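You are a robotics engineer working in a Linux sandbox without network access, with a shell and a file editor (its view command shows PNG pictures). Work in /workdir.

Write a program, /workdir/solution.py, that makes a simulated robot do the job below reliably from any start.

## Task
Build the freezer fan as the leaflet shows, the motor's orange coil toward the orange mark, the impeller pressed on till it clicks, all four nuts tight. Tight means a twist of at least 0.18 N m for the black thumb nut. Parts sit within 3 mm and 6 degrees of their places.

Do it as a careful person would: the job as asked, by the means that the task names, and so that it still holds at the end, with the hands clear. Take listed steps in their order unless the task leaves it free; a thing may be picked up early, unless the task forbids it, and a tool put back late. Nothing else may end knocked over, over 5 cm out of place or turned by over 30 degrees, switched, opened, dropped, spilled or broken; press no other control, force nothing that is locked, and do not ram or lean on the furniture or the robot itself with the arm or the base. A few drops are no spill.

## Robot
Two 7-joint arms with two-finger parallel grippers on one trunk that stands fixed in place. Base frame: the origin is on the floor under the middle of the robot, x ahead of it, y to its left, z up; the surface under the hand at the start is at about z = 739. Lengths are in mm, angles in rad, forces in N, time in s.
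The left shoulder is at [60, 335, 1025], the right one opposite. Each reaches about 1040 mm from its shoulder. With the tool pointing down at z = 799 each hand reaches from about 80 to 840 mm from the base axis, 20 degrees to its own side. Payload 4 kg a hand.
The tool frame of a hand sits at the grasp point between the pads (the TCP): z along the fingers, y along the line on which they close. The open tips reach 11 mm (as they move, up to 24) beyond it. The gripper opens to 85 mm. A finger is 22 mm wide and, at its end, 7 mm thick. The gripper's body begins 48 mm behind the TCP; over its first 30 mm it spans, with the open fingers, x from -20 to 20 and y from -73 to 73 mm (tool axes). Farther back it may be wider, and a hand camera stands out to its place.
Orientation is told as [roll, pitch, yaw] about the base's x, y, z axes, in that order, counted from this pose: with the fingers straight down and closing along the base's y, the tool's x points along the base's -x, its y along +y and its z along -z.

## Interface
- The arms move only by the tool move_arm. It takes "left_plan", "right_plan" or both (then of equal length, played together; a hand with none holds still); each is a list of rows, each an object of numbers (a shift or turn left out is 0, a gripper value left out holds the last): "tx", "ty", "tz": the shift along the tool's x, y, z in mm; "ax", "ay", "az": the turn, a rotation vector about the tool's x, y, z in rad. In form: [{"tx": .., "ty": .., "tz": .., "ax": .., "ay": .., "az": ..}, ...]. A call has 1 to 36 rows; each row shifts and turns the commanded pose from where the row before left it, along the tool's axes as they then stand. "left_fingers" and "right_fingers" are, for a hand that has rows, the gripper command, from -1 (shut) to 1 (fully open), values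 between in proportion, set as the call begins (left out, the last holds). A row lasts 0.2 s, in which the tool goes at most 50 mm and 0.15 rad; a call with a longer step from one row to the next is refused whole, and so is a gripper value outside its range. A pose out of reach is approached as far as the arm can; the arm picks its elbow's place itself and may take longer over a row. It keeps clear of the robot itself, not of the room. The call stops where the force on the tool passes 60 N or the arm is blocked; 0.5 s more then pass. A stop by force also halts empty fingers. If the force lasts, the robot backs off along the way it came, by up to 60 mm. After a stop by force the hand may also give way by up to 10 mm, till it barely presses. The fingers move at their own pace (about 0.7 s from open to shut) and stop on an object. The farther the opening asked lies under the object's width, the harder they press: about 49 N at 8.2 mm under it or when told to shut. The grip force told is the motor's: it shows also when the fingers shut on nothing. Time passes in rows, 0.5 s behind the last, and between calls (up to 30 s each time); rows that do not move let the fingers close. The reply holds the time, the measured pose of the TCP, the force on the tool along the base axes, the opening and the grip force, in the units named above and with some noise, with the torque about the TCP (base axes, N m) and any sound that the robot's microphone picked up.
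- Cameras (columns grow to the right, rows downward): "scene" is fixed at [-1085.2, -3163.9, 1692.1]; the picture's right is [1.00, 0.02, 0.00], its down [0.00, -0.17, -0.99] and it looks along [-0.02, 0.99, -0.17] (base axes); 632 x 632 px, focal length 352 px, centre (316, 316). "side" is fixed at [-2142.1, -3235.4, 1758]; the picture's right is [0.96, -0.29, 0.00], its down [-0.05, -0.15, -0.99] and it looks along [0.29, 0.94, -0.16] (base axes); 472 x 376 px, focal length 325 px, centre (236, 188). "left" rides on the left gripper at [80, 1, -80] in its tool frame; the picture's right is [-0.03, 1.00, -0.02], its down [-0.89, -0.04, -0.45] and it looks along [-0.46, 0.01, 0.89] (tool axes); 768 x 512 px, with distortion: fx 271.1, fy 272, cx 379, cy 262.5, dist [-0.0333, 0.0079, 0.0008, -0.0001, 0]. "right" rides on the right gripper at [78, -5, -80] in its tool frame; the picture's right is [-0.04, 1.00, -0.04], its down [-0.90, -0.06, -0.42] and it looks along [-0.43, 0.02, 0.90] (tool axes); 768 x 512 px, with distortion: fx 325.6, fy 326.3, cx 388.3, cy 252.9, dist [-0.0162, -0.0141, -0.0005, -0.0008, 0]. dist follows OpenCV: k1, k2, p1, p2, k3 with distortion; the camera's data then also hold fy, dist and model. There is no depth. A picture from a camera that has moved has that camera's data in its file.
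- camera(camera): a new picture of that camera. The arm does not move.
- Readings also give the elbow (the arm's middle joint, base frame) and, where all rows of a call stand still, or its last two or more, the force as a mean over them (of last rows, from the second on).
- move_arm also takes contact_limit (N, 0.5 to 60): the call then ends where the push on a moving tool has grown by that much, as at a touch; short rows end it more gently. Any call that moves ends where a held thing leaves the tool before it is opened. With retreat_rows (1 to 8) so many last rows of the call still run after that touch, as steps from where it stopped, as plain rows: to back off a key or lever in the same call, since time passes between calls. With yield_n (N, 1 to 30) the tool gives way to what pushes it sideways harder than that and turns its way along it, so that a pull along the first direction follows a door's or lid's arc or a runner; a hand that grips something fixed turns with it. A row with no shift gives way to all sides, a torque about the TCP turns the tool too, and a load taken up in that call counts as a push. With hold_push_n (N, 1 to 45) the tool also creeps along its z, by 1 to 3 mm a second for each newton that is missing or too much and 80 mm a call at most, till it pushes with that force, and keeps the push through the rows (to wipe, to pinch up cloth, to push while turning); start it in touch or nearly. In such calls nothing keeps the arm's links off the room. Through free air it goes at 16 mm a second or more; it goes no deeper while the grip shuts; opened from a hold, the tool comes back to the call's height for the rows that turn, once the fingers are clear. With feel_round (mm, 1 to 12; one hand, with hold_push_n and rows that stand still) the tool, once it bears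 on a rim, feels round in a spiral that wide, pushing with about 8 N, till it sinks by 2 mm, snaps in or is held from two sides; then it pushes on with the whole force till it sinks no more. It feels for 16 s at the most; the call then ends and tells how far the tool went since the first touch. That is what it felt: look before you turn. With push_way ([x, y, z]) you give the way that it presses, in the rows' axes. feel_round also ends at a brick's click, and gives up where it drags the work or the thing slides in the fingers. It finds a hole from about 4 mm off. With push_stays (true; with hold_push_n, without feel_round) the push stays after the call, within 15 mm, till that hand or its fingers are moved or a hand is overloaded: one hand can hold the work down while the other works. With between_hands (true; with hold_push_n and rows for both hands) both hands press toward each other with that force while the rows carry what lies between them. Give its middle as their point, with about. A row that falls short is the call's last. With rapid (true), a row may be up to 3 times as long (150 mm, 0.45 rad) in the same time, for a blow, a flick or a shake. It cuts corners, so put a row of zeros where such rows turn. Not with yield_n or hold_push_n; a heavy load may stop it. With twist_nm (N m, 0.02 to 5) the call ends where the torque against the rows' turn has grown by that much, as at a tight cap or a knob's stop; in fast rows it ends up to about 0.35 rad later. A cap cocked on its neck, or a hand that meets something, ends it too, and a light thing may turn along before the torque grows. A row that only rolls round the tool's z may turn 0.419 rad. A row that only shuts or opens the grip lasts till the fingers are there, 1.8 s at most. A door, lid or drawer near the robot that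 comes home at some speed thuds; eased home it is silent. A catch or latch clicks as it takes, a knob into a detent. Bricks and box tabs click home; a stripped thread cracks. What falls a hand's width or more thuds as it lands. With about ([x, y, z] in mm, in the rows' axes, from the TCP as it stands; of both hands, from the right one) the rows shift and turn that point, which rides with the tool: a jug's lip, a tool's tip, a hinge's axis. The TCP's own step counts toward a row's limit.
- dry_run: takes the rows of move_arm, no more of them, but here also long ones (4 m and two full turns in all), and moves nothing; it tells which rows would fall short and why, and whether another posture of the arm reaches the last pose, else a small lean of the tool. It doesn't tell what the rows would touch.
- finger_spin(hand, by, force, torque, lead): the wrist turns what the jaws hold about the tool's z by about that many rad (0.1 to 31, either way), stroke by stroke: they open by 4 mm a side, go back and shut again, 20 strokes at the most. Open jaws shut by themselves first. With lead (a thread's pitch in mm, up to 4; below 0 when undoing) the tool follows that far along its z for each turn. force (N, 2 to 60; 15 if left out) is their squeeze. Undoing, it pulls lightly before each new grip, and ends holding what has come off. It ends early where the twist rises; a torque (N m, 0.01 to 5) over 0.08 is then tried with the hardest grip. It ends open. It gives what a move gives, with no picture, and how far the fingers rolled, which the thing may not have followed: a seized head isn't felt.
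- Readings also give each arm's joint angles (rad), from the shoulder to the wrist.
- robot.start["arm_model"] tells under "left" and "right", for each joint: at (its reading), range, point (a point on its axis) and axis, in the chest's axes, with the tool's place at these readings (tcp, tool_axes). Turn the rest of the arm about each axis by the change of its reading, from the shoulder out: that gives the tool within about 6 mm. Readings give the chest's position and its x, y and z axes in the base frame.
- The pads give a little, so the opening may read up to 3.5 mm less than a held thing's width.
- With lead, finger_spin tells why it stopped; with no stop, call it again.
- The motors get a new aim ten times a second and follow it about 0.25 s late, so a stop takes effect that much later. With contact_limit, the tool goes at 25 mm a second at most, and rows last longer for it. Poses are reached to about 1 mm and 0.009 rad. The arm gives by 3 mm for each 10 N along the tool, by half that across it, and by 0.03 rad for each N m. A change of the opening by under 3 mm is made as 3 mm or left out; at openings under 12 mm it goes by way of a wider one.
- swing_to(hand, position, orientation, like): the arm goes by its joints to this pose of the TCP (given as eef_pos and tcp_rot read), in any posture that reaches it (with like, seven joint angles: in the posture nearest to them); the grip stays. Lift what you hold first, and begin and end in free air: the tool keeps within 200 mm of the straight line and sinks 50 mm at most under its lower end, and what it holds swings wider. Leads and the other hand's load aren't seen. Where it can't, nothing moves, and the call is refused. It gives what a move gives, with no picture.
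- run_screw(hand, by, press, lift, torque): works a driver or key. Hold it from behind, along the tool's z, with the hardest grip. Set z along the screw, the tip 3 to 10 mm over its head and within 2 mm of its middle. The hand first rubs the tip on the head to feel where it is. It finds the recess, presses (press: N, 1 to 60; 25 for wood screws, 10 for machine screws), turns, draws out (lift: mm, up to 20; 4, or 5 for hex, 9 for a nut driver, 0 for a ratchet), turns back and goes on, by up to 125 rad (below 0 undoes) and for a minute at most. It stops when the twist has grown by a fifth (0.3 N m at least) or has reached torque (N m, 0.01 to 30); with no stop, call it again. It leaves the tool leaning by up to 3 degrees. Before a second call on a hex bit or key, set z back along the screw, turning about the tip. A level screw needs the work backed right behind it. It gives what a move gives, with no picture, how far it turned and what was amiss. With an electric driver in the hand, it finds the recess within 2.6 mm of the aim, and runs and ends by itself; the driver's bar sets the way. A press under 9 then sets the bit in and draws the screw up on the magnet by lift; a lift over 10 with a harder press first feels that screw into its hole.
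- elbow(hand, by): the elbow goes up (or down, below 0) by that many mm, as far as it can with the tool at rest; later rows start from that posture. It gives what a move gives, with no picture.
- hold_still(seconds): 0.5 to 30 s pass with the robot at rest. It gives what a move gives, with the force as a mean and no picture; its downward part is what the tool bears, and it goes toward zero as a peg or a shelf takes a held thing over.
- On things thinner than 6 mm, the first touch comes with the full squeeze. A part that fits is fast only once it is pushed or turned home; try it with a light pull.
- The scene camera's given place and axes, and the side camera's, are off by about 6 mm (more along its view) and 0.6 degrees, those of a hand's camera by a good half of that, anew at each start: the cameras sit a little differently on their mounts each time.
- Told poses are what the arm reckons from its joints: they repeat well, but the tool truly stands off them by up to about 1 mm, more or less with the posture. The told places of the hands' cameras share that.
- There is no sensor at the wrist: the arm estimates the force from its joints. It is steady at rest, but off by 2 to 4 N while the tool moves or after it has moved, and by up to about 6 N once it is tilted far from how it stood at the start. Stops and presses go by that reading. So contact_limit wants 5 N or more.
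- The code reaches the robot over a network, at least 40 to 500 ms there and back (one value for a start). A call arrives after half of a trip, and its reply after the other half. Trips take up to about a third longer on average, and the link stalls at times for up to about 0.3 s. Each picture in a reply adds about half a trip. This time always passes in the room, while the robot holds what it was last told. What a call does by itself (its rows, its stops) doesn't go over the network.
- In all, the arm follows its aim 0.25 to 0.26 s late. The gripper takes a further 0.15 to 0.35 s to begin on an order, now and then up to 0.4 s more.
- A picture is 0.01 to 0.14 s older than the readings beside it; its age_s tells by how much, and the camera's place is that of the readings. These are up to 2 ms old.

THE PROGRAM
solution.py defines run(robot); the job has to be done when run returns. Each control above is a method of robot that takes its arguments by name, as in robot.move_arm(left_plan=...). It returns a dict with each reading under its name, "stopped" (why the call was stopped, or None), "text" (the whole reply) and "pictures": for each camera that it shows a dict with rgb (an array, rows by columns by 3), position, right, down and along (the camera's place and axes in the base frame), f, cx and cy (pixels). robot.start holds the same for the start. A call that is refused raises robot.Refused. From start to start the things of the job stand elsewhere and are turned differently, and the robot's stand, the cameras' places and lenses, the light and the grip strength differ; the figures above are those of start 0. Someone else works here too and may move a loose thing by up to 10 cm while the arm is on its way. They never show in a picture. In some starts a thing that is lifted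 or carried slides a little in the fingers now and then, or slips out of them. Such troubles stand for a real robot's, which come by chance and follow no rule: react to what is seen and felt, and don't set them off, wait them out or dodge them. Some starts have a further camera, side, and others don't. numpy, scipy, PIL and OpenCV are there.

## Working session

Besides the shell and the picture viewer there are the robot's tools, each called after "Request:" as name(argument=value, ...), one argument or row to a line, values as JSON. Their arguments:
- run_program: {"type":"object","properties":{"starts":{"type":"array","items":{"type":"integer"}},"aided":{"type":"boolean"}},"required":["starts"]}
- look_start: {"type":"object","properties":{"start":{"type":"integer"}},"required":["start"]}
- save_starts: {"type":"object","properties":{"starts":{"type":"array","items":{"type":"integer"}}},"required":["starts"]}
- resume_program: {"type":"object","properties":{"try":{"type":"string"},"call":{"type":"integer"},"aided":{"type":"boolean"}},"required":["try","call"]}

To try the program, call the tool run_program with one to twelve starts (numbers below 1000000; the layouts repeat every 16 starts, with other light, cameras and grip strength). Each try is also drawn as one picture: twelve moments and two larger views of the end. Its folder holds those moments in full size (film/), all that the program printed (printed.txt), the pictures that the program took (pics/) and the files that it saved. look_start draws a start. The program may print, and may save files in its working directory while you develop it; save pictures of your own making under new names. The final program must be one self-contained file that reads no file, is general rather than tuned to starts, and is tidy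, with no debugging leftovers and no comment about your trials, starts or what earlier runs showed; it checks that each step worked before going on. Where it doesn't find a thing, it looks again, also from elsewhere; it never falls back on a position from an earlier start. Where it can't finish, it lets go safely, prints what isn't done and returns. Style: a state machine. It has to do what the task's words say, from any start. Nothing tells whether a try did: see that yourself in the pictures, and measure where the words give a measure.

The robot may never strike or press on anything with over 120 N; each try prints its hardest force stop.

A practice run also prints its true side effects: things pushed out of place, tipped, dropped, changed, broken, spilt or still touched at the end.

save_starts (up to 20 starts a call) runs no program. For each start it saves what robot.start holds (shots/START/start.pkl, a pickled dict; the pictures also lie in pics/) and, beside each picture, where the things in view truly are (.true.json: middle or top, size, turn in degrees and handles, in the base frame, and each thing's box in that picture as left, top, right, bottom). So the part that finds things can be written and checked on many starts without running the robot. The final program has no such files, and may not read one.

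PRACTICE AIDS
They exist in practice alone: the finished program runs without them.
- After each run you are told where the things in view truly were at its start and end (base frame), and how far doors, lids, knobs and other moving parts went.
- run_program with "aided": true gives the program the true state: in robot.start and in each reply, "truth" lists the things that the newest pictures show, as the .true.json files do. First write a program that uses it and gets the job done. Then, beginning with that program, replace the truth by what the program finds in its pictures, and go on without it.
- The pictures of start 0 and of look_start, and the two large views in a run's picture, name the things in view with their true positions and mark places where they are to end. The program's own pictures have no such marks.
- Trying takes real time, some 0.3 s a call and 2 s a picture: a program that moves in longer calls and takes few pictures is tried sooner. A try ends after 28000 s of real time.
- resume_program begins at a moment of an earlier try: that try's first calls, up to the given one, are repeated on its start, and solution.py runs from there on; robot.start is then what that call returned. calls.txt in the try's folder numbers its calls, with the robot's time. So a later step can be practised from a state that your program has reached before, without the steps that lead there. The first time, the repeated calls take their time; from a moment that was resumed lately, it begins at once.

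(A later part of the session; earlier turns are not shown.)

```bash
cd /workdir && cat src/d_parts.py src/e1_stereo.py src/e2_fit.py
```

```text
# ------------------------------------------------------------------------------------------- parts

ROUND = 24
STUDS = corners_of(62, 62)
DIAGONALS = PI / 4 + np.arange(4) * PI / 2
PLATE_TOP, STUD_TOP, SHAFT_TOP = 6.9, 114.1, 67.0
MARK = (0, -66)


@dataclass(eq=False)
class Model:
    """A kind of part, with z up from its foot. All parts of a kit share one scale, which is measured."""
    name: str
    colour: str
    painted: list  # the solids that have that colour
    plain: list  # its other solids
    edges: list
    pinches: list  # where it can be gripped: middle, closing axis, width and reluctance
    fold: int = ROUND  # so many turns about z leave it alike
    two_sided: bool = False
    rests: tuple = ()  # turns onto the other faces that it can lie on
    scale: float = 1.0

    def sized(self, scale):
        by = scale / self.scale
        return replace(self, scale=scale, painted=[solid.sized(by) for solid in self.painted],
                       plain=[solid.sized(by) for solid in self.plain],
                       edges=[rows * (by, by, by, 1, 1, 1, by) for rows in self.edges],
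                       pinches=[(np.multiply(at, by), axis, width * by, cost) for at, axis, width, cost in self.pinches])

    @property
    def solids(self):
        return self.painted + self.plain

    def distance(self, points):
        return np.min([solid.distance(points) for solid in self.solids], 0)

    @cached_property
    def rows(self):
        return np.vstack(self.edges)

    @cached_property
    def cloud(self):
        return np.vstack([solid.cloud(2.0) for solid in self.solids])

    @cached_property
    def probes(self):
        """Points a little under the coloured surface."""
        points = np.vstack([solid.grown(-1.8).cloud(3.0) for solid in self.painted])
        return np.random.default_rng(0).permutation(points)[:300]

    @cached_property
    def turns(self):
        """All the moves that leave it alike."""
        flips = [pose_of(), pose_of(2 * self.middle, turn(X * PI))][:1 + self.two_sided]
        return np.array([flip @ spun(TAU * k / self.fold) for flip in flips for k in range(self.fold)])

    @cached_property
    def radius(self):
        return norm(self.cloud - self.middle).max()

    @cached_property
    def middle(self):
        """The middle of what has the colour."""
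        first = self.painted[0].pose[:3, 3]
        return np.array([*first[:2], (self.probes[:, 2].min() + self.probes[:, 2].max()) / 2])

    @property
    def faces(self):
        return np.zeros(3), *self.rests

    def sector(self, rest):
        """The turn about the vertical after which it lies alike on that face."""
        return TAU / self.fold if abs(turn(rest)[2, 2]) > 0.9 else TAU / (1 + self.two_sided)

    def lying(self, rest, yaw, spot):
        """Its pose on one of its faces, with its middle over a spot of the ground."""
        rotation = turn(Z * yaw) @ turn(rest)
        return pose_of(spot - (*(rotation @ self.middle)[:2], (self.cloud @ rotation[2]).min()), rotation)


def plate_model():
    ribs = [(1.5, 12.6, (33, 0)), (1.5, 12.6, (-33, 0)), (15.6, 1.5, (0, 27.1)), (15.6, 1.5, (0, -27.1))]
    return Model("base plate", "grey", [block(79, 79, 2.5, PLATE_TOP)],
                 [*(tube(3, PLATE_TOP, STUD_TOP, at) for at in STUDS), *(block(x, y, PLATE_TOP, 10, at) for x, y, at in ribs)],
                 [frame(79, 79, PLATE_TOP, step=4), frame(20, 8, PLATE_TOP, MARK),
                  *(rod(2.85, PLATE_TOP, STUD_TOP - 1, at, 4) for at in STUDS),
                  *(circle(2.1, STUD_TOP, at, 8) for at in STUDS)],
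                 [((*STUDS[0], 75), polar(1.0, k * PI / 4), 5.8, 0.0) for k in range(4)], fold=4)


def cushion_model():
    walls = [((0, side * 22.2, 10), Y, 5, 0.0) for side in (1, -1)] + [((side * 28.2, 0, 10), X, 5, 0.3) for side in (1, -1)]
    return Model("cushion", "green", [block(30.8, 24.8, 0, 4), block(30.8, 24.8, 4, 10, hole=(26, 20))],
                 [block(30.8, 24.8, 10, 14, hole=(28.5, 22.5))],
                 [frame(30.8, 24.8, 0.5), frame(30.8, 24.8, 14), frame(26.2, 20.2, 10), frame(25.7, 19.7, 4.3),
                  *(rod(0, 0, 14, at) for at in corners_of(30.7, 24.7))],
                 walls + [((x, 0, 5), Y, 49.6, 4.0) for x in (0, 14)], fold=2, rests=(Y * PI, Y * PI / 2))


def motor_model():
    coil = line([(-11.6, -31.8, 12.4), (11.6, -31.8, 12.4), (11.6, -31.8, 27.9), (-11.6, -31.8, 27.9)], True, radius=4.1)
    return Model("motor", "orange", [block(15.2, 8.2, 8.8, 31.5, (0, -27.2))],
                 [block(24.9, 18.9, 0, 31.8), tube(11, 31.8, 37), tube(3, 37, SHAFT_TOP)],
                 [frame(24.9, 18.9, 0), frame(24.9, 18.9, 31.8), *(rod(0, 0, 31.8, at) for at in corners_of(24.9, 18.9)),
                  circle(11, 36), rod(3, 40, SHAFT_TOP - 1), circle(1.9, SHAFT_TOP, count=8), coil],
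                 [((0, 0, 23), X, 50, 0.0), ((0, -8.5, 20), Y, 55, 3.0)], fold=1, rests=(Y * PI / 2, -Y * PI / 2, -X * PI / 2))


def ring_model():
    return Model("drip ring", "orange", [tube(14.9, 0, 10, bore=4)], [],
                 [circle(14.9, 0.3), circle(14.9, 9.8), circle(3.5, 0.4, count=16), circle(3.5, 9.6, count=16), rod(14.9, 0, 10)],
                 [((0, 0, z), X, 30, 0.0) for z in (5, 6.5)] + [((8, 0, 5), Z, 10, 1.0)], two_sided=True, rests=(Y * PI / 2,))


def impeller_model():
    blade = np.array([(13.2, 4.3, 18.6), (27.3, 13.0, 18.5), (40.6, 21.9, 18.7), (48.5, 19.1, 18.7), (51.4, 8.5, 13.6),
                      (51.9, -4.0, 7.9), (49.8, -14.9, 2.8), (41.4, -20.1, 2.8), (26.0, -14.4, 2.9), (12.2, -6.4, 2.9)])
    places = [spun(TAU * k / 5) for k in range(5)]
    vanes = [Solid(place @ pose_of((x, 0, 10.4), turn(X * pitch)), np.array([length, width, 0.8]))
             for place in places for x, length, width, pitch in ((20, 7, 12, 0.68), (33, 6, 18, 0.44), (45, 6, 20, 0.39))]
    return Model("impeller", "white", [tube(14, 0, 28.6), *vanes], [],
                 [circle(13.6, 28.2, count=48), rod(14, 20, 27.6), *(line(apply(place, blade)) for place in places)],
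                 [((0, 0, z), X, 28, 0.0) for z in (25, 26)], fold=5)


def spacer_model():
    return Model("spacer", "white", [tube(9.8, 0, 50, bore=4.4)], [],
                 [circle(9.85, 0.2, count=24), circle(9.85, 49.8, count=24), circle(3.5, 1.4, count=16),
                  circle(3.5, 48.6, count=16), rod(10, 0, 50)],
                 [((0, 0, z), X, 19.6, 0.0) for z in (25, 36, 44)] + [((3, 0, 25), Z, 50, 1.0)],
                 two_sided=True, rests=(Y * PI / 2,))


def shroud_model():
    bosses = [rows for at in STUDS for rows in (circle(8.9, 0, at, 20), circle(8.9, 36.8, at, 20), rod(8.9, 0, 36.8, at),
                                                circle(3.75, 35.4, at, 16))]
    return Model("shroud", "black", [tube(59.8, 0, 36.8, bore=55.8), *(tube(8.9, 0, 36.8, at, 4.4) for at in STUDS)],
                 [block(10.5, 2.7, 0, 28.4, polar(69.5, angle), angle) for angle in DIAGONALS],
                 [*(circle(size, z, count=80) for size in (56, 59.8) for z in (0, 36.8)), *bosses],
                 [((57.8, 0, 31), X, 4.8, 0.0)], fold=4)


def guard_model():
    eyes = [rows for at in STUDS for rows in (circle(8.45, 2.9, at, 24), circle(3.55, 2.9, at, 20))]
    return Model("guard", "wiry", [tube(58, 0, 0.1)],
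                 [tube(11.6, 0, 16), *(tube(8.8, 0, 2.9, at, 3.7) for at in STUDS),
                  *(tube(size + 0.3, 3.2, 5, bore=size - 0.3) for size in (24, 36, 48, 59.3))],
                 [*(circle(size, 4.5, count=round(size / 2), radius=1.25) for size in (23.9, 36, 48, 59.3)), *eyes,
                  *(line(polar(np.array([15, 77]), angle, 1.2), step=5, radius=1.25) for angle in DIAGONALS),
                  circle(10.6, 15.2), rod(11.3, 2, 14)],
                 [((0, 0, 11.3), polar(1.0, k * PI / 6), 23.4, 0.0) for k in range(3)], fold=4)


def nut_model():
    return Model("nut", "black", [tube(13.3, 3.5, 14.9, bore=3.2)], [tube(8, 0, 3.5, bore=3.2)],
                 [circle(13.7, 4.2), circle(13.6, 14.8), rod(14.1, 4, 14.9), circle(3.05, 15, count=24),
                  circle(3.05, 0, count=24), circle(8, 0, count=20)],
                 [((0, 0, 9.2), X, 26.4, 0.0), ((0, 0, 7.4), Z, 14.9, 1.0)], rests=(Y * PI / 2, Y * PI))


@dataclass(eq=False)
class Part:
    model: Model
    pose: np.ndarray

    @property
    def middle(self):
        return apply(self.pose, self.model.middle)

    @property
    def cloud(self):
        return apply(self.pose, self.model.cloud)

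    @property
    def upright(self):
        return tilt_of(self.pose) < 0.3 or self.model.two_sided and tilt_of(self.pose) > PI - 0.3

    def moved(self, change):
        return Part(self.model, change @ self.pose)

    def crossed(self, eye, points, solids=None):
        """How much of it lies on the way from the eye to each point."""
        back, total = inverse(self.pose), np.zeros(len(points))
        eye, points = apply(back, eye), apply(back, points)
        near = norm(np.cross(unit(points - eye), self.model.middle - eye)) < self.model.radius
        if near.any():
            total[near] = sum(solid.crossed(eye, points[near]) for solid in (self.model.solids if solids is None else solids))
        return total

    def outline(self, eye, outset=1.0):
        """Points of its edges as seen from the eye, and their directions."""
        rows = self.model.rows
        points, along = apply(self.pose, rows[:, :3]), rows[:, 3:6] @ self.pose[:3, :3].T
        return points + outset * rows[:, 6:] * unit(np.cross(along, points - eye)), along

    def visible(self, view, others=()):
        points = self.outline(view.eye, 1.07)[0]
        hidden = sum(part.crossed(view.eye, points) for part in (self, *others))
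        return view.shows(points) & (hidden < 1.2)


def joined(parts):
    """One model of several parts that move as one."""
    solids = [replace(solid, pose=part.pose @ solid.pose) for part in parts for solid in part.model.solids]
    edges = [np.c_[apply(part.pose, rows[:, :3]), rows[:, 3:6] @ part.pose[:3, :3].T, rows[:, 6]]
             for part in parts for rows in part.model.edges]
    return Model("fan", "grey", solids[:1], solids[1:], edges, [])


# ------------------------------------------------------------------------- calibration by features


def features(view):
    """SIFT features of a picture: their rays and descriptors."""
    grey = blur(cv2.cvtColor(view.rgb, cv2.COLOR_RGB2GRAY), 0.5)
    even = np.uint8(np.clip(128 * (grey + 10) / (blur(grey, 25) + 10), 0, 255))
    spots, codes = cv2.SIFT_create(1500, contrastThreshold=0.01).detectAndCompute(even, cv2.erode(view.unhidden, disc(8)))
    rays = view.rays([spot.pt for spot in spots])
    central = norm(rays[:, :2]) < 1.3
    return unit(rays[central]), np.sqrt(codes / codes.sum(1, keepdims=True))[central]


def meeting(poses_a, rays_a, poses_b, rays_b):
    """Where pairs of rays come closest, and by what angle they miss each other."""
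    a, b = (np.einsum("...ij,...j->...i", pose[..., :3, :3], ray) for pose, ray in ((poses_a, rays_a), (poses_b, rays_b)))
    base, across = poses_b[..., :3, 3] - poses_a[..., :3, 3], np.cross(a, b)
    reach = (np.cross(base, b) * across).sum(1) / ((across ** 2).sum(1) + 1e-12)
    miss = (base * across).sum(1) / np.hypot(norm(np.cross(base, a)), norm(np.cross(base, b)))
    return poses_a[..., :3, 3] + a * reach[:, None], np.where((reach > 40) & (norm(across) > 0.1), miss, 1.0)


def calibrate(views):
    """Finds the mount's error from features that one camera's views share, and gives these features' places."""
    found, pairs = [features(view) for view in views], []
    for (a, (rays_a, codes_a)), (b, (rays_b, codes_b)) in itertools.combinations(zip(views, found), 2):
        unlike = 1 - codes_a @ codes_b.T
        nearest, second = np.partition(unlike, 1, axis=1)[:, :2].T
        partners = rays_b[unlike.argmin(1)]
        points, miss = meeting(a.pose, rays_a, b.pose, partners)
        good = np.flatnonzero((nearest < 0.55 * second) & (np.abs(miss) < 0.03) & (points[:, 2] > 680))
        pairs += [(a.told, rays_a[k], b.told, partners[k], min(1, 40 / len(good))) for k in good]
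    if len(pairs) < 30:
        raise Setback("too few features to calibrate a camera")
    told_a, rays_a, told_b, rays_b, weights = map(np.array, zip(*pairs))

    def met(numbers):
        error = pose_of(4 * numbers[:3], turn(0.008 * numbers[3:]))
        return error, *meeting(told_a @ error, rays_a, told_b @ error, rays_b)

    def misfit(numbers, usual):
        miss = met(numbers)[2]
        return np.r_[np.sign(miss) * np.sqrt(0.3 * weights * np.log1p((miss / usual) ** 2)), numbers]

    best = np.zeros(6)
    for usual in (0.008, 0.002):
        best = least_squares(misfit, best, args=(usual,)).x
    views[0].mount.error, points, miss = met(best)
    return points[np.abs(miss) < 0.003]


# ------------------------------------------------------------------------------- fitting by edges

# Leeways: by how much a pose may be off, as shifts along and turns about three axes.
LOOSE = (6, 6, 6, 0.1, 0.1, 0.15)
RESTING = (6, 6, 1.5, 0.05, 0.05, 0.15)
SLID = (3, 3, 0.3, 0.002, 0.002, 0.03)
HELD = (0.6, 1, 0.4, 0.005, 0.015, 0.02)
SLIPPED = (5, 1, 5, 0.01, 0.2, 0.05)


def edge_terms(part, view, others, span):
    """The part's visible edge points, the pixels by which each moves per mm, and the picture's edges near each."""
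    seen = part.visible(view, others)
    if seen.sum() < 8:
        return None
    points, along = (rows[seen] for rows in part.outline(view.eye))
    pixels, gains = view.project(points), view.gains(points)
    normals = unit(np.einsum("nij,nj->ni", gains, along))[:, ::-1] * (1, -1)
    offsets, clear = view.edges_across(pixels, normals, span)
    best = np.argsort(-clear, axis=1)[:, :5]
    return (points, np.einsum("ni,nij->nj", normals, gains),
            np.take_along_axis(offsets, best, 1), np.take_along_axis(clear, best, 1))


def levers(points, gains, axes):
    """Pixels per shift along and per turn about the given axes."""
    local = gains @ axes[:3, :3]
    return np.hstack([local, np.cross(apply(inverse(axes), points), local)])


def nudge(numbers):
    return pose_of(numbers[:3], turn(numbers[3:6]))


def agree(effects, offsets, clear, leeway, gone, spreads):
    """The change of some numbers that lays edge points on edges, each point choosing softly among those near it."""
    step, stiffness = np.zeros(len(leeway)), 1 / np.square(leeway)
    for spread in spreads:
        weights = clear * np.exp(-0.5 * ((offsets - (effects @ step)[:, None]) / spread) ** 2)
        total = weights.sum(1)
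        aim, trust = (weights * offsets).sum(1) / (total + 1e-9), 0.3 * total / (total + 0.15)
        step = np.linalg.solve((effects.T * trust) @ effects + np.diag(stiffness), (effects.T * trust) @ aim - stiffness * gone)
    return step


def narrowing(widest):
    return np.geomspace(widest, 0.8, 18).reshape(3, 6)


def support(part, views, others=()):
    """The share of the part's visible edges that the pictures bear out."""
    terms = [term for view in views if (term := edge_terms(part, view, others, 5))]
    hits = [np.minimum(2.5 * clear, 1) * np.exp(-0.5 * offsets ** 2) for _, _, offsets, clear in terms]
    return float(np.concatenate(hits).max(1).mean()) if hits else 0.0


def fit(part, views, leeway, others=(), axes=None, widest=3.0):
    """The part, moved onto its edges in the pictures; leeway is the likely shift and turn along the axes."""
    axes, gone = pose_of(part.middle) if axes is None else axes, np.zeros(6)
    for spreads in narrowing(widest):
        terms = [term for view in views if (term := edge_terms(part, view, others, round(2 * spreads[0]) + 3))]
        if not terms:
            break
        points, gains, offsets, clear = map(np.concatenate, zip(*terms))
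        step = agree(levers(points, gains, axes), offsets, clear, leeway, gone, spreads)
        part, gone = Part(part.model, axes @ nudge(step) @ inverse(axes) @ part.pose), gone + step
    return part


def fit_with_mounts(parts, views, others=()):
    """The parts, fitted together with their common scale and with the errors of the cameras' mounts."""
    mounts = list(dict.fromkeys(view.mount for view in views))
    leeway = np.concatenate([LOOSE] * len(parts) + [(0.6, 0.6, 1.0, 0.002, 0.002, 0.002)] * len(mounts) + [[0.03]])
    gone = np.zeros(len(leeway))
    for spreads in narrowing(2.0):
        terms = []
        for (number, part), view in itertools.product(enumerate(parts), views):
            if term := edge_terms(part, view, [*others, *parts[:number], *parts[number + 1:]], 7):
                points, gains, offsets, clear = term
                effects = np.zeros((len(points), len(parts) + len(mounts), 6))
                effects[:, number] = levers(points, gains, part.pose)
                effects[:, len(parts) + mounts.index(view.mount)] = -levers(points, gains, view.pose)
                growth = ((points - part.pose[:3, 3]) * gains).sum(1)
                terms.append((np.c_[effects.reshape(len(points), -1), growth], offsets, clear))
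        step = agree(*map(np.concatenate, zip(*terms)), leeway, gone, spreads)
        changes, gone = [nudge(numbers) for numbers in step[:-1].reshape(-1, 6)], gone + step
        for mount, change in zip(mounts, changes[len(parts):]):
            mount.error = mount.error @ change
        parts = [Part(part.model.sized(part.model.scale * (1 + step[-1])), part.pose @ change)
                 for part, change in zip(parts, changes)]
    return parts
```

```bash
cd /workdir && cat src/e3_bench.py src/e4_find.py src/f_arm.py
```

```text
# ------------------------------------------------------------------------------------------- bench

MAP = Grid(3.0)
BOARD = 9.0


def laid_flat(view, image, z):
    """A picture as a map of the level z, and the weight that each of its cells deserves."""
    points = MAP.points(z)
    weight = view.shows(points) * ((view.eye[2] - z) / norm(points - view.eye)) ** 6
    return sample(image, view.project(points)), weight.astype(np.float32)


def filled(outline):
    return cv2.fillConvexPoly(np.zeros(MAP.shape, np.uint8), np.rint(outline).astype(np.int32), 1) > 0


def hull(mask):
    return filled(cv2.convexHull(cv2.findNonZero(np.uint8(mask))))


def patches(mask, radius):
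    """The pieces of a mask that a disc of that radius fits into."""
    labels, count = ndimage.label(cv2.morphologyEx(np.uint8(mask), cv2.MORPH_OPEN, disc(radius / MAP.cell)))
    return [labels == label for label in range(1, count + 1)]


def woodiness(views, level):
    """A map of how warm the colour is: about 1 on the wood and 0 on grey things."""
    layers, weights = map(np.array, zip(*(laid_flat(view, -view.tint("grey"), level) for view in views)))
    for _ in range(6):
        warmth = (layers * weights).sum(0) / (weights.sum(0) + 1e-9)
        for layer, weight in zip(layers, weights):
            layer -= np.median((layer - warmth)[weight >= 0.2 * weight.max()])
    grey, wood = np.percentile(warmth[weights.sum(0) > 0.3], (12, 82))
    return np.where(weights.sum(0) > 0, (warmth - grey) / (wood - grey), 0)


def find_leaflet(points, wood, level):
    """The leaning sheet: its plane from the features on it, its ends from where its foot hides the wood."""
    points = points[(points[:, 2] > level + 20) & (points[:, 0] > 500)]
    if len(points) < 10:
        raise Setback("the leaflet was not seen")
    a, b, c = np.random.default_rng(0).choice(points, (3, 3000))
    normals = unit(np.cross(b - a, c - a))
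    near = (np.abs(points @ normals.T - (a * normals).sum(1)) < 5) & (np.abs(np.abs(normals[:, 2]) - 0.55) < 0.25)
    sheet = points[near[:, near.sum(0).argmax()]]
    normal = np.linalg.svd(sheet - sheet.mean(0), full_matrices=False)[2][2]
    normal *= np.sign(normal[2])
    along = unit(np.cross(Z, normal))
    upward = np.cross(normal, along)
    foot = pose_of(sheet.mean(0) - upward * (sheet[:, 2].mean() - level) / upward[2], np.c_[along, upward, normal])
    ends = []
    for side in (-1, 1):
        steps = side * np.arange(np.percentile(side * apply(inverse(foot), sheet)[:, 0], 90), 450, 3)
        bare = wood[MAP.index(apply(foot, steps[:, None] * X + 25 * Y))] > 0.75
        ends.append(steps[bare.argmax() if bare.any() else -1])
    width = ends[1] - ends[0]
    return Solid(foot @ pose_of((np.mean(ends), 0.37 * width, 0)), np.array([width / 2 + 10, 0.37 * width, 2]))


class Bench:
    """The bench top as maps, with the two boards that the parts lie on and the leaflet behind them."""

    def __init__(self, views, points, level):
        self.level = level
        wood = woodiness(views, level + BOARD / 2)
        self.leaflet = find_leaflet(points, wood, level)
        cells = MAP.points(level)
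        beside, _, before = np.moveaxis(apply(inverse(self.leaflet.pose), cells), -1, 0)
        planks = hull(sum(patch for patch in patches(wood > 0.65, 12) if patch[cells[..., 0] > 450].any()))
        self.top = planks & ((before > 2) | (np.abs(beside) > self.leaflet.half[0]))
        self.front = cells[..., 0][self.top & (np.abs(cells[..., 1] - 400) < 50)].min()
        greys = patches(ndimage.binary_fill_holes(self.top & (wood < 0.45)), 90)
        self.boards = np.zeros(MAP.shape, bool)
        for patch in sorted(greys, key=lambda patch: norm(cells[patch].mean(0)[:2]))[:2]:
            self.boards |= filled(cv2.boxPoints(cv2.minAreaRect(cv2.findNonZero(np.uint8(patch)))))

    @property
    def floor(self):
        return np.float32(self.level + BOARD * self.boards)

    @cached_property
    def leaflet_cloud(self):
        return self.leaflet.cloud(2.0)


# ----------------------------------------------------------------------------------- finding parts

CONTRASTS = {"white": 0.2, "black": 0.22, "green": 0.12, "orange": 0.4, "grey": 0.15, "wiry": 0.12}


def best_views(views, point, count=6):
    """The views that show a point largest and most from above."""
    showing = [view for view in views if view.shows(point)]
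    return sorted(showing, key=lambda view: norm(view.eye - point) ** 3 / (view.eye - point)[2] ** 2)[:count]


def topside(part):
    """Points under the coloured surface that is seen from above."""
    probes = apply(part.pose, part.model.probes)
    cover = part.crossed(part.middle + (0.01, 0.01, 2000), probes, part.model.painted)
    return probes[cover < np.percentile(cover, 3) + 2]


def background(values, known, reach):
    """The median around each cell; unknown cells count as high and low in turn, which leaves it unbiased."""
    levels = np.where(known, np.clip(128 + 60 * (values - (usual := np.median(values[known]))), 0, 255),
                      255 * (np.indices(values.shape).sum(0) % 2))
    return usual + (cv2.medianBlur(np.uint8(levels), 2 * reach + 1) - 127.5) / 60


def hunches(model, rest, views, floor, region):
    """Spots of the floor where something of the model's size and colour stands out, the clearest first."""
    face = topside(Part(model, model.lying(rest, 0.0, np.zeros(3))))
    size = norm(face[:, :2]).max() / MAP.cell
    total, weights = np.zeros((2, *MAP.shape), np.float32)
    for view in views:
        tint, weight = laid_flat(view, view.tint(model.colour), floor + face[:, 2].mean())
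        total += weight * np.clip(tint - background(tint, weight > 0, int(2 * size) + 5), 0, 0.7)
        weights += weight
    reach = int(size) + 4
    ring_of = np.rint(norm(np.indices((2 * reach + 1,) * 2).T - reach)).astype(int)
    rings = np.rint(norm(face[:, :2]) / MAP.cell).astype(int)
    kernel = blur(np.bincount(rings, minlength=2 * reach)[ring_of] / np.bincount(ring_of.ravel())[ring_of] / len(rings), 1.0)
    match = cv2.filter2D(region * total / (weights + 0.15), -1, kernel - 0.7 * kernel.mean())
    peaks = (match > 0.03) & (match >= cv2.dilate(match, disc(2 + size / 4)))
    return MAP.points(floor)[peaks][np.argsort(-match[peaks])]


def best_match(parts, shifts, views):
    """Of a part in several turns about the vertical, each shifted in several ways, the one whose edges match best."""
    above = parts[0].middle + (0.01, 0.01, 2000)
    open_rows = np.flatnonzero(parts[0].crossed(above, parts[0].outline(above, 1.2)[0]) < 12)
    chosen = np.random.default_rng(0).permutation(open_rows)[:140]
    score, shifts = np.zeros((len(parts), len(shifts))), np.float32(shifts)
    for view in views:
        points, along = (np.concatenate([rows[chosen] for rows in both]) for both in zip(*(part.outline(view.eye) for part in parts)))
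        pixels, gains = view.project(points), view.gains(points)
        u, v = unit(np.einsum("nij,nj->ni", gains, along)).T
        wanted = np.float32(np.c_[v * v - u * u, -2 * u * v] * view.shows(points)[:, None])
        grain = sample(view.grain, np.float32(pixels[:, None]) + shifts @ np.float32(gains.transpose(0, 2, 1)))
        score += (grain[..., 0] * wanted[:, :1] + grain[..., 1] * wanted[:, 1:]).reshape(len(parts), len(chosen), -1).sum(1)
    best, shift = np.unravel_index(np.argmax(score), score.shape)
    return Part(parts[0].model, pose_of(shifts[shift]) @ parts[best].pose)


def lay_near(model, rest, spot, views, floor):
    """The part on one of its faces near a spot, on one of the floor's levels there."""
    step, count = 2 + model.radius / 80, int(3 + model.radius / 14)
    across = np.arange(-count, count + 1) * step
    under = floor[MAP.index(spot + polar(0.6 * model.radius, np.arange(8) * TAU / 8))] - spot[2]
    parts = [Part(model, model.lying(rest, yaw, spot)) for yaw in np.arange(0, model.sector(rest), 1.8 * step / model.radius)]
    return best_match(parts, list(itertools.product(across, across, np.unique(np.round([0, *under])))), views)


def refit(part, views, others=(), leeway=LOOSE):
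    """The best of several fits that start around the part's pose, and its support."""
    shifts = [np.zeros(3), *polar(3.5, np.arange(6) * TAU / 6), *polar(7, (np.arange(6) + 0.5) * TAU / 6)]
    fits = [fit(Part(part.model, pose_of(shift) @ part.pose), views, leeway, others) for shift in shifts]
    best = fit(max(fits, key=lambda each: support(each, views, others)), views, leeway, others, widest=1.5)
    return best, support(best, views, others)


def in_hand(load, view, others):
    """The load, in the tool's frame, as the picture shows it between the pads: it may have slid or swung there."""
    pinch = view.tool @ pose_of(Z * (tip_reach(view.opening) - 5))

    def tried(x, z, swung, leeway):
        start = pinch @ nudge((x, 0, z, 0, swung, 0)) @ inverse(pinch) @ view.tool @ load.pose
        part = fit(Part(load.model, start), [view], leeway, others, pinch)
        return support(part, [view], others) + 0.08 * (leeway is HELD), part

    slips = itertools.product((-4, 0, 4), (0, 4, 8), (-0.15, 0, 0.15))
    _, best = max(tried(0, 0, 0, HELD), *(tried(*slip, SLIPPED) for slip in slips), key=lambda pair: pair[0])
    return Part(load.model, inverse(view.tool) @ best.pose)


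def contrast(part, views, others=()):
    """By how much the part has more of its colour than what lies around it, in units of the least that is usual."""
    probes, gaps = topside(part), []
    for view in views:
        hidden = part.crossed(view.eye, probes, part.model.plain) + sum(other.crossed(view.eye, probes) for other in others)
        inside = probes[view.shows(probes) & (hidden < 3)]
        around = part.middle + polar(part.model.radius + 5, np.arange(24) * TAU / 24) @ view.pose[:3, :3].T
        if len(inside) > 3 and (shown := view.shows(around)).sum() > 5:
            tint = view.tint(part.model.colour)
            gaps.append(sample(tint, view.project(inside)[None]).mean() - np.median(sample(tint, view.project(around[shown])[None])))
    return float(np.median(gaps)) / CONTRASTS[part.model.colour] if gaps else 0.0


def likelihood(part, views, others):
    """The part's support, less a little if it does not stand the usual way up."""
    return support(part, views, others) - (0.0 if part.upright else 0.06)


def overlap(part, other):
    """Whether two parts would be in each other's way."""
    if norm(part.middle - other.middle) > part.model.radius + other.model.radius:
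        return False
    return (other.model.distance(apply(inverse(other.pose), part.cloud[::5])) < 0.1).mean() > 0.12 or \
        (part.model.distance(apply(inverse(part.pose), other.cloud[::5])) < -2.5).sum() > 3


def sightings(model, rests, views, floor, region, others, count=1):
    """Up to so many parts of a kind that the pictures show in a region, the surest first."""
    found = []
    for rest in rests:
        for spot in hunches(model, rest, views, floor, region)[:3 + 2 * count]:
            if near := best_views(views, spot):
                part = fit(lay_near(model, rest, spot, near, floor), near, RESTING, others)
                found.append((likelihood(part, near, others) * min(1.0, contrast(part, near, others)), part))
    kept = []
    for score, part in sorted(found, key=lambda pair: -pair[0]):
        if score > 0.33 and len(kept) < count and not any(overlap(part, other) for other in [*others, *kept]):
            kept.append(part)
    return kept


# -------------------------------------------------------------------------------------------- arms

UPPER_ARM, FOREARM, WRIST_TO_TCP = 420.8, 314.4, 309.5
LONGEST_STRETCH = 726.0
ELBOW_UP = (0, 0, 0, 1.8, 0, 1.3, 1.57)
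WIDE_OPEN = 85.0
SQUEEZE, SLACK = 9.0, 10.0  # the opening lies so far under a part's width to grip it, and over it to pass it

Posture = namedtuple("Posture", "stretch bend sideways twist elbow")


def wrist_of(poses):
    return poses[..., :3, 3] - WRIST_TO_TCP * poses[..., :3, 2]


class Setback(Exception):
    """A step did not work; the job looks again and tries anew."""


class Link:
    """The robot's controls, with the newest readings and all sounds kept."""

    def __init__(self, robot):
        self.robot = robot
        self.readings = dict(robot.start)
        self.sounds = ""

    def call(self, control, **arguments):
        try:
            reply = getattr(self.robot, control)(**arguments)
        except self.robot.Refused as refusal:
            raise Setback(f"{control} was refused: {refusal}") from refusal
        self.readings.update(reply)
        self.sounds += " ".join(row for row in reply["text"].splitlines() if row.startswith("heard"))
        return reply


def camera_pose(picture):
    axes = np.array([picture["right"], picture["down"], picture["along"]]).T
    return pose_of(picture["position"], Rotation.from_matrix(axes).as_matrix())


def fell_short(reply):
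    return bool(reply["stopped"]) or "out of reach" in reply["text"]


class Arm:
    """One arm, worked with its elbow up. Rows are relative, so the commanded pose is tracked in `aim`."""

    def __init__(self, link, name):
        self.link, self.name = link, name
        self.shoulder = np.add(link.readings["arm_model"][name]["point"][1], link.readings["chest position"])
        self.side = np.sign(self.shoulder[1])
        self.aim = self.pose
        self.mount = Mount()
        self.camera = inverse(self.pose) @ camera_pose(link.readings["pictures"][name])
        self.home = self.stance(np.array([290, self.side * 315, 1060]), PI)
        self.home_joints = self.home_elbow = None
        self.room = (-np.inf, np.inf)  # short of this x, the arm keeps within this y

    def read(self, what):
        return np.array(self.link.readings[f"{self.name}_{what}"], float)

    @property
    def pose(self):
        return pose_of(self.read("eef_pos"), Rotation.from_euler("xyz", self.read("tcp_rot")).as_matrix() @ DOWN)

    @property
    def opening(self):
        return float(self.read("width"))

    @property
    def parked(self):
        return norm(self.aim[:3, 3] - self.home[:3, 3]) < 10

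    def grips(self, width):
        return max(width - SQUEEZE + 0.5, 1.5) < self.opening < width + 3 and self.read("grasp_force") > 2

    def bearing(self, points):
        return np.arctan2(points[..., 1] - self.shoulder[1], points[..., 0] - self.shoulder[0])

    def stance(self, position, roll, lean=(0, 0, 0)):
        """A tool pose from its lean and its roll; at roll 0, the wrist's stop, the camera is on the shoulder's side."""
        leaning = turn(lean)
        wrist = position + leaning[:, 2] * WRIST_TO_TCP
        return pose_of(position, leaning @ turn(Z * (self.bearing(wrist) + roll)) @ DOWN)

    def roll_and_lean(self, pose):
        lean = swing(-Z, pose[:3, 2])
        roll = yaw_of(turn(lean).T @ pose[:3, :3] @ DOWN) - self.bearing(wrist_of(pose))
        about = PI + self.posture(pose).twist
        return about + wrap(roll - about), lean

    def posture(self, poses, outward=0.0):
        """How the arm stands at each pose; the elbow swivels a little against the wrist's twist and lean."""
        fingers, camera_side = poses[..., :3, 2], poses[..., :3, 0]
        out = wrist_of(poses) - self.shoulder
        stretch, leftward = norm(out), unit(np.cross(Z, out))
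        along = (UPPER_ARM ** 2 - FOREARM ** 2 + stretch[..., None] ** 2) / (2 * stretch[..., None])
        arch, upward = np.sqrt(np.maximum(UPPER_ARM ** 2 - along ** 2, 0)), np.cross(unit(out), leftward)
        forearm = unit(out - along * unit(out) - arch * upward)
        sideways = np.arctan2(dot(fingers, leftward), dot(fingers, np.cross(leftward, forearm)))
        twist = np.arctan2(dot(np.cross(camera_side, forearm), fingers), dot(forearm, camera_side))
        swivel = (self.side * (outward - 0.15) - 0.15 * twist - 0.5 * dot(fingers, leftward))[..., None]
        elbow = self.shoulder + along * unit(out) + arch * (np.cos(swivel) * upward + np.sin(swivel) * leftward)
        return Posture(stretch, np.arccos(dot(forearm, fingers).clip(-1, 1)), sideways, twist, elbow)

    def reaches(self, poses, lift=0.0):
        """Whether each pose, also when lifted, keeps the joints off their stops and the arm in its room."""
        stretch, bend, sideways, twist, elbow = self.posture(poses, outward=0.25)
        wrist = wrist_of(poses)
        tests = [stretch > 300, stretch < LONGEST_STRETCH, bend > 0.3, bend < 1.92, np.abs(sideways) < 1.7,
                 np.abs(twist) < 2.75, wrist[..., 0] > 200, norm(wrist[..., :2] - self.home[:2, 3] * (1, -1)) > 220]
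        tests += [(point[..., 0] - 60 > self.room[0]) | (point[..., 1] + 60 < self.room[1])
                  for point in (elbow, wrist, (poses @ self.camera)[..., :3, 3])]
        return np.all(tests, 0) & (self.reaches(raised(poses, lift)) if lift else True)

    def route(self, start, goal, step):
        """Poses on the straight way, rolling the way round that does not pass the wrist's stop."""
        (roll, lean), (last_roll, last_lean) = self.roll_and_lean(start), self.roll_and_lean(goal)
        count = max(1, int(np.ceil(norm(goal[:3, 3] - start[:3, 3]) / step)))
        while True:
            poses = [self.stance(start[:3, 3] + share * (goal[:3, 3] - start[:3, 3]), roll + share * (last_roll - roll),
                                 lean + share * (last_lean - lean)) for share in np.linspace(0, 1, count + 1)]
            if all(norm(rotvec_of(inverse(a) @ b)) < min(0.14, 0.03 * step) for a, b in itertools.pairwise(poses)):
                return poses[1:]
            count += 1 + count // 8

    def play(self, poses, opening=None, **options):
        """Runs through the poses, one row each, and gives the last reply; it ends at the first stop."""
        if opening is not None:
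            options[f"{self.name}_fingers"] = float(np.clip(2 * opening / WIDE_OPEN - 1, -1, 1))
        for first in range(0, len(poses), 36):
            rows, batch = [], poses[first:first + 36]
            for before, after in itertools.pairwise([self.aim, *batch]):
                change = inverse(before) @ after
                numbers = np.round([*change[:3, 3], *rotvec_of(change)], 6).tolist()
                rows.append(dict(zip(("tx", "ty", "tz", "ax", "ay", "az"), numbers)))
            reply = self.link.call("move_arm", **{f"{self.name}_plan": rows}, **options)
            if fell_short(reply) or "hold_push_n" in options:
                self.aim = self.pose
                break
            self.aim = batch[-1]
        return reply

    def move(self, *goals, step=40.0, opening=None):
        """Goes through free air by way of the goals."""
        poses = [self.aim]
        for goal in goals:
            poses += self.route(poses[-1], goal, step)
        reply = self.play([*poses[1:], goals[-1]], opening)
        if fell_short(reply):
            raise Setback(f"the {self.name} arm stopped on its way: {reply['stopped'] or 'out of reach'}")
        off = inverse(self.aim) @ self.pose
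        self.aim = self.aim @ pose_of(0.5 * off[:3, 3], turn(0.5 * rotvec_of(off)))

    def feel(self, goal, limit=7.0, gently=12.0):
        """Goes straight to the goal, its last stretch slowly, or till it touches; gives the way that is left."""
        way = goal[:3, 3] - self.aim[:3, 3]
        poses = self.route(self.aim, pose_of(-gently * unit(way)) @ goal, 5.0) if norm(way) > gently + 5 else []
        reply = self.play(poses + self.route([self.aim, *poses][-1], goal, 2.0), contact_limit=limit)
        if "left the tool" in reply["text"]:
            raise Setback("the part left the fingers")
        return float((goal[:3, 3] - self.pose[:3, 3]) @ unit(way))

    def press(self, force, **options):
        """Pushes straight down, however the hand leans."""
        self.play([self.aim] * 5, hold_push_n=force, push_way=(-self.aim[2, :3]).round(4).tolist(), **options)

    def fingers(self, opening):
        self.play([self.aim] * 5, opening)

    def control(self, name, **arguments):
        reply = self.link.call(name, hand=self.name, **arguments)
        self.aim = self.pose
        return reply

    def swing_to(self, pose, like):
        orientation = Rotation.from_matrix(pose[:3, :3] @ DOWN).as_euler("xyz")
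        self.control("swing_to", position=pose[:3, 3].tolist(), orientation=orientation.tolist(), like=list(map(float, like)))

    def unfold(self):
        """Swings from however the arm stands into the posture that all other moves keep, and parks."""
        self.swing_to(pose_of((350 - 50 * self.side, 335 * self.side, 1060), turn(Z * self.side * PI / 2) @ DOWN), ELBOW_UP)
        self.move(self.home, opening=WIDE_OPEN)
        self.home_joints, self.home_elbow = self.read("joint angles"), self.read("elbow")

    def twist_about(self, point):
        """The twist (N m) that the hand bears about the vertical through a point."""
        return self.read("moment")[2] + np.cross(self.pose[:3, 3] - point, self.read("ft_force"))[2] / 1000

    def look(self):
        picture = self.link.call("camera", camera=self.name)["pictures"][self.name]
        return View(picture, self.mount, camera_pose(picture), self.pose, self.opening)
```

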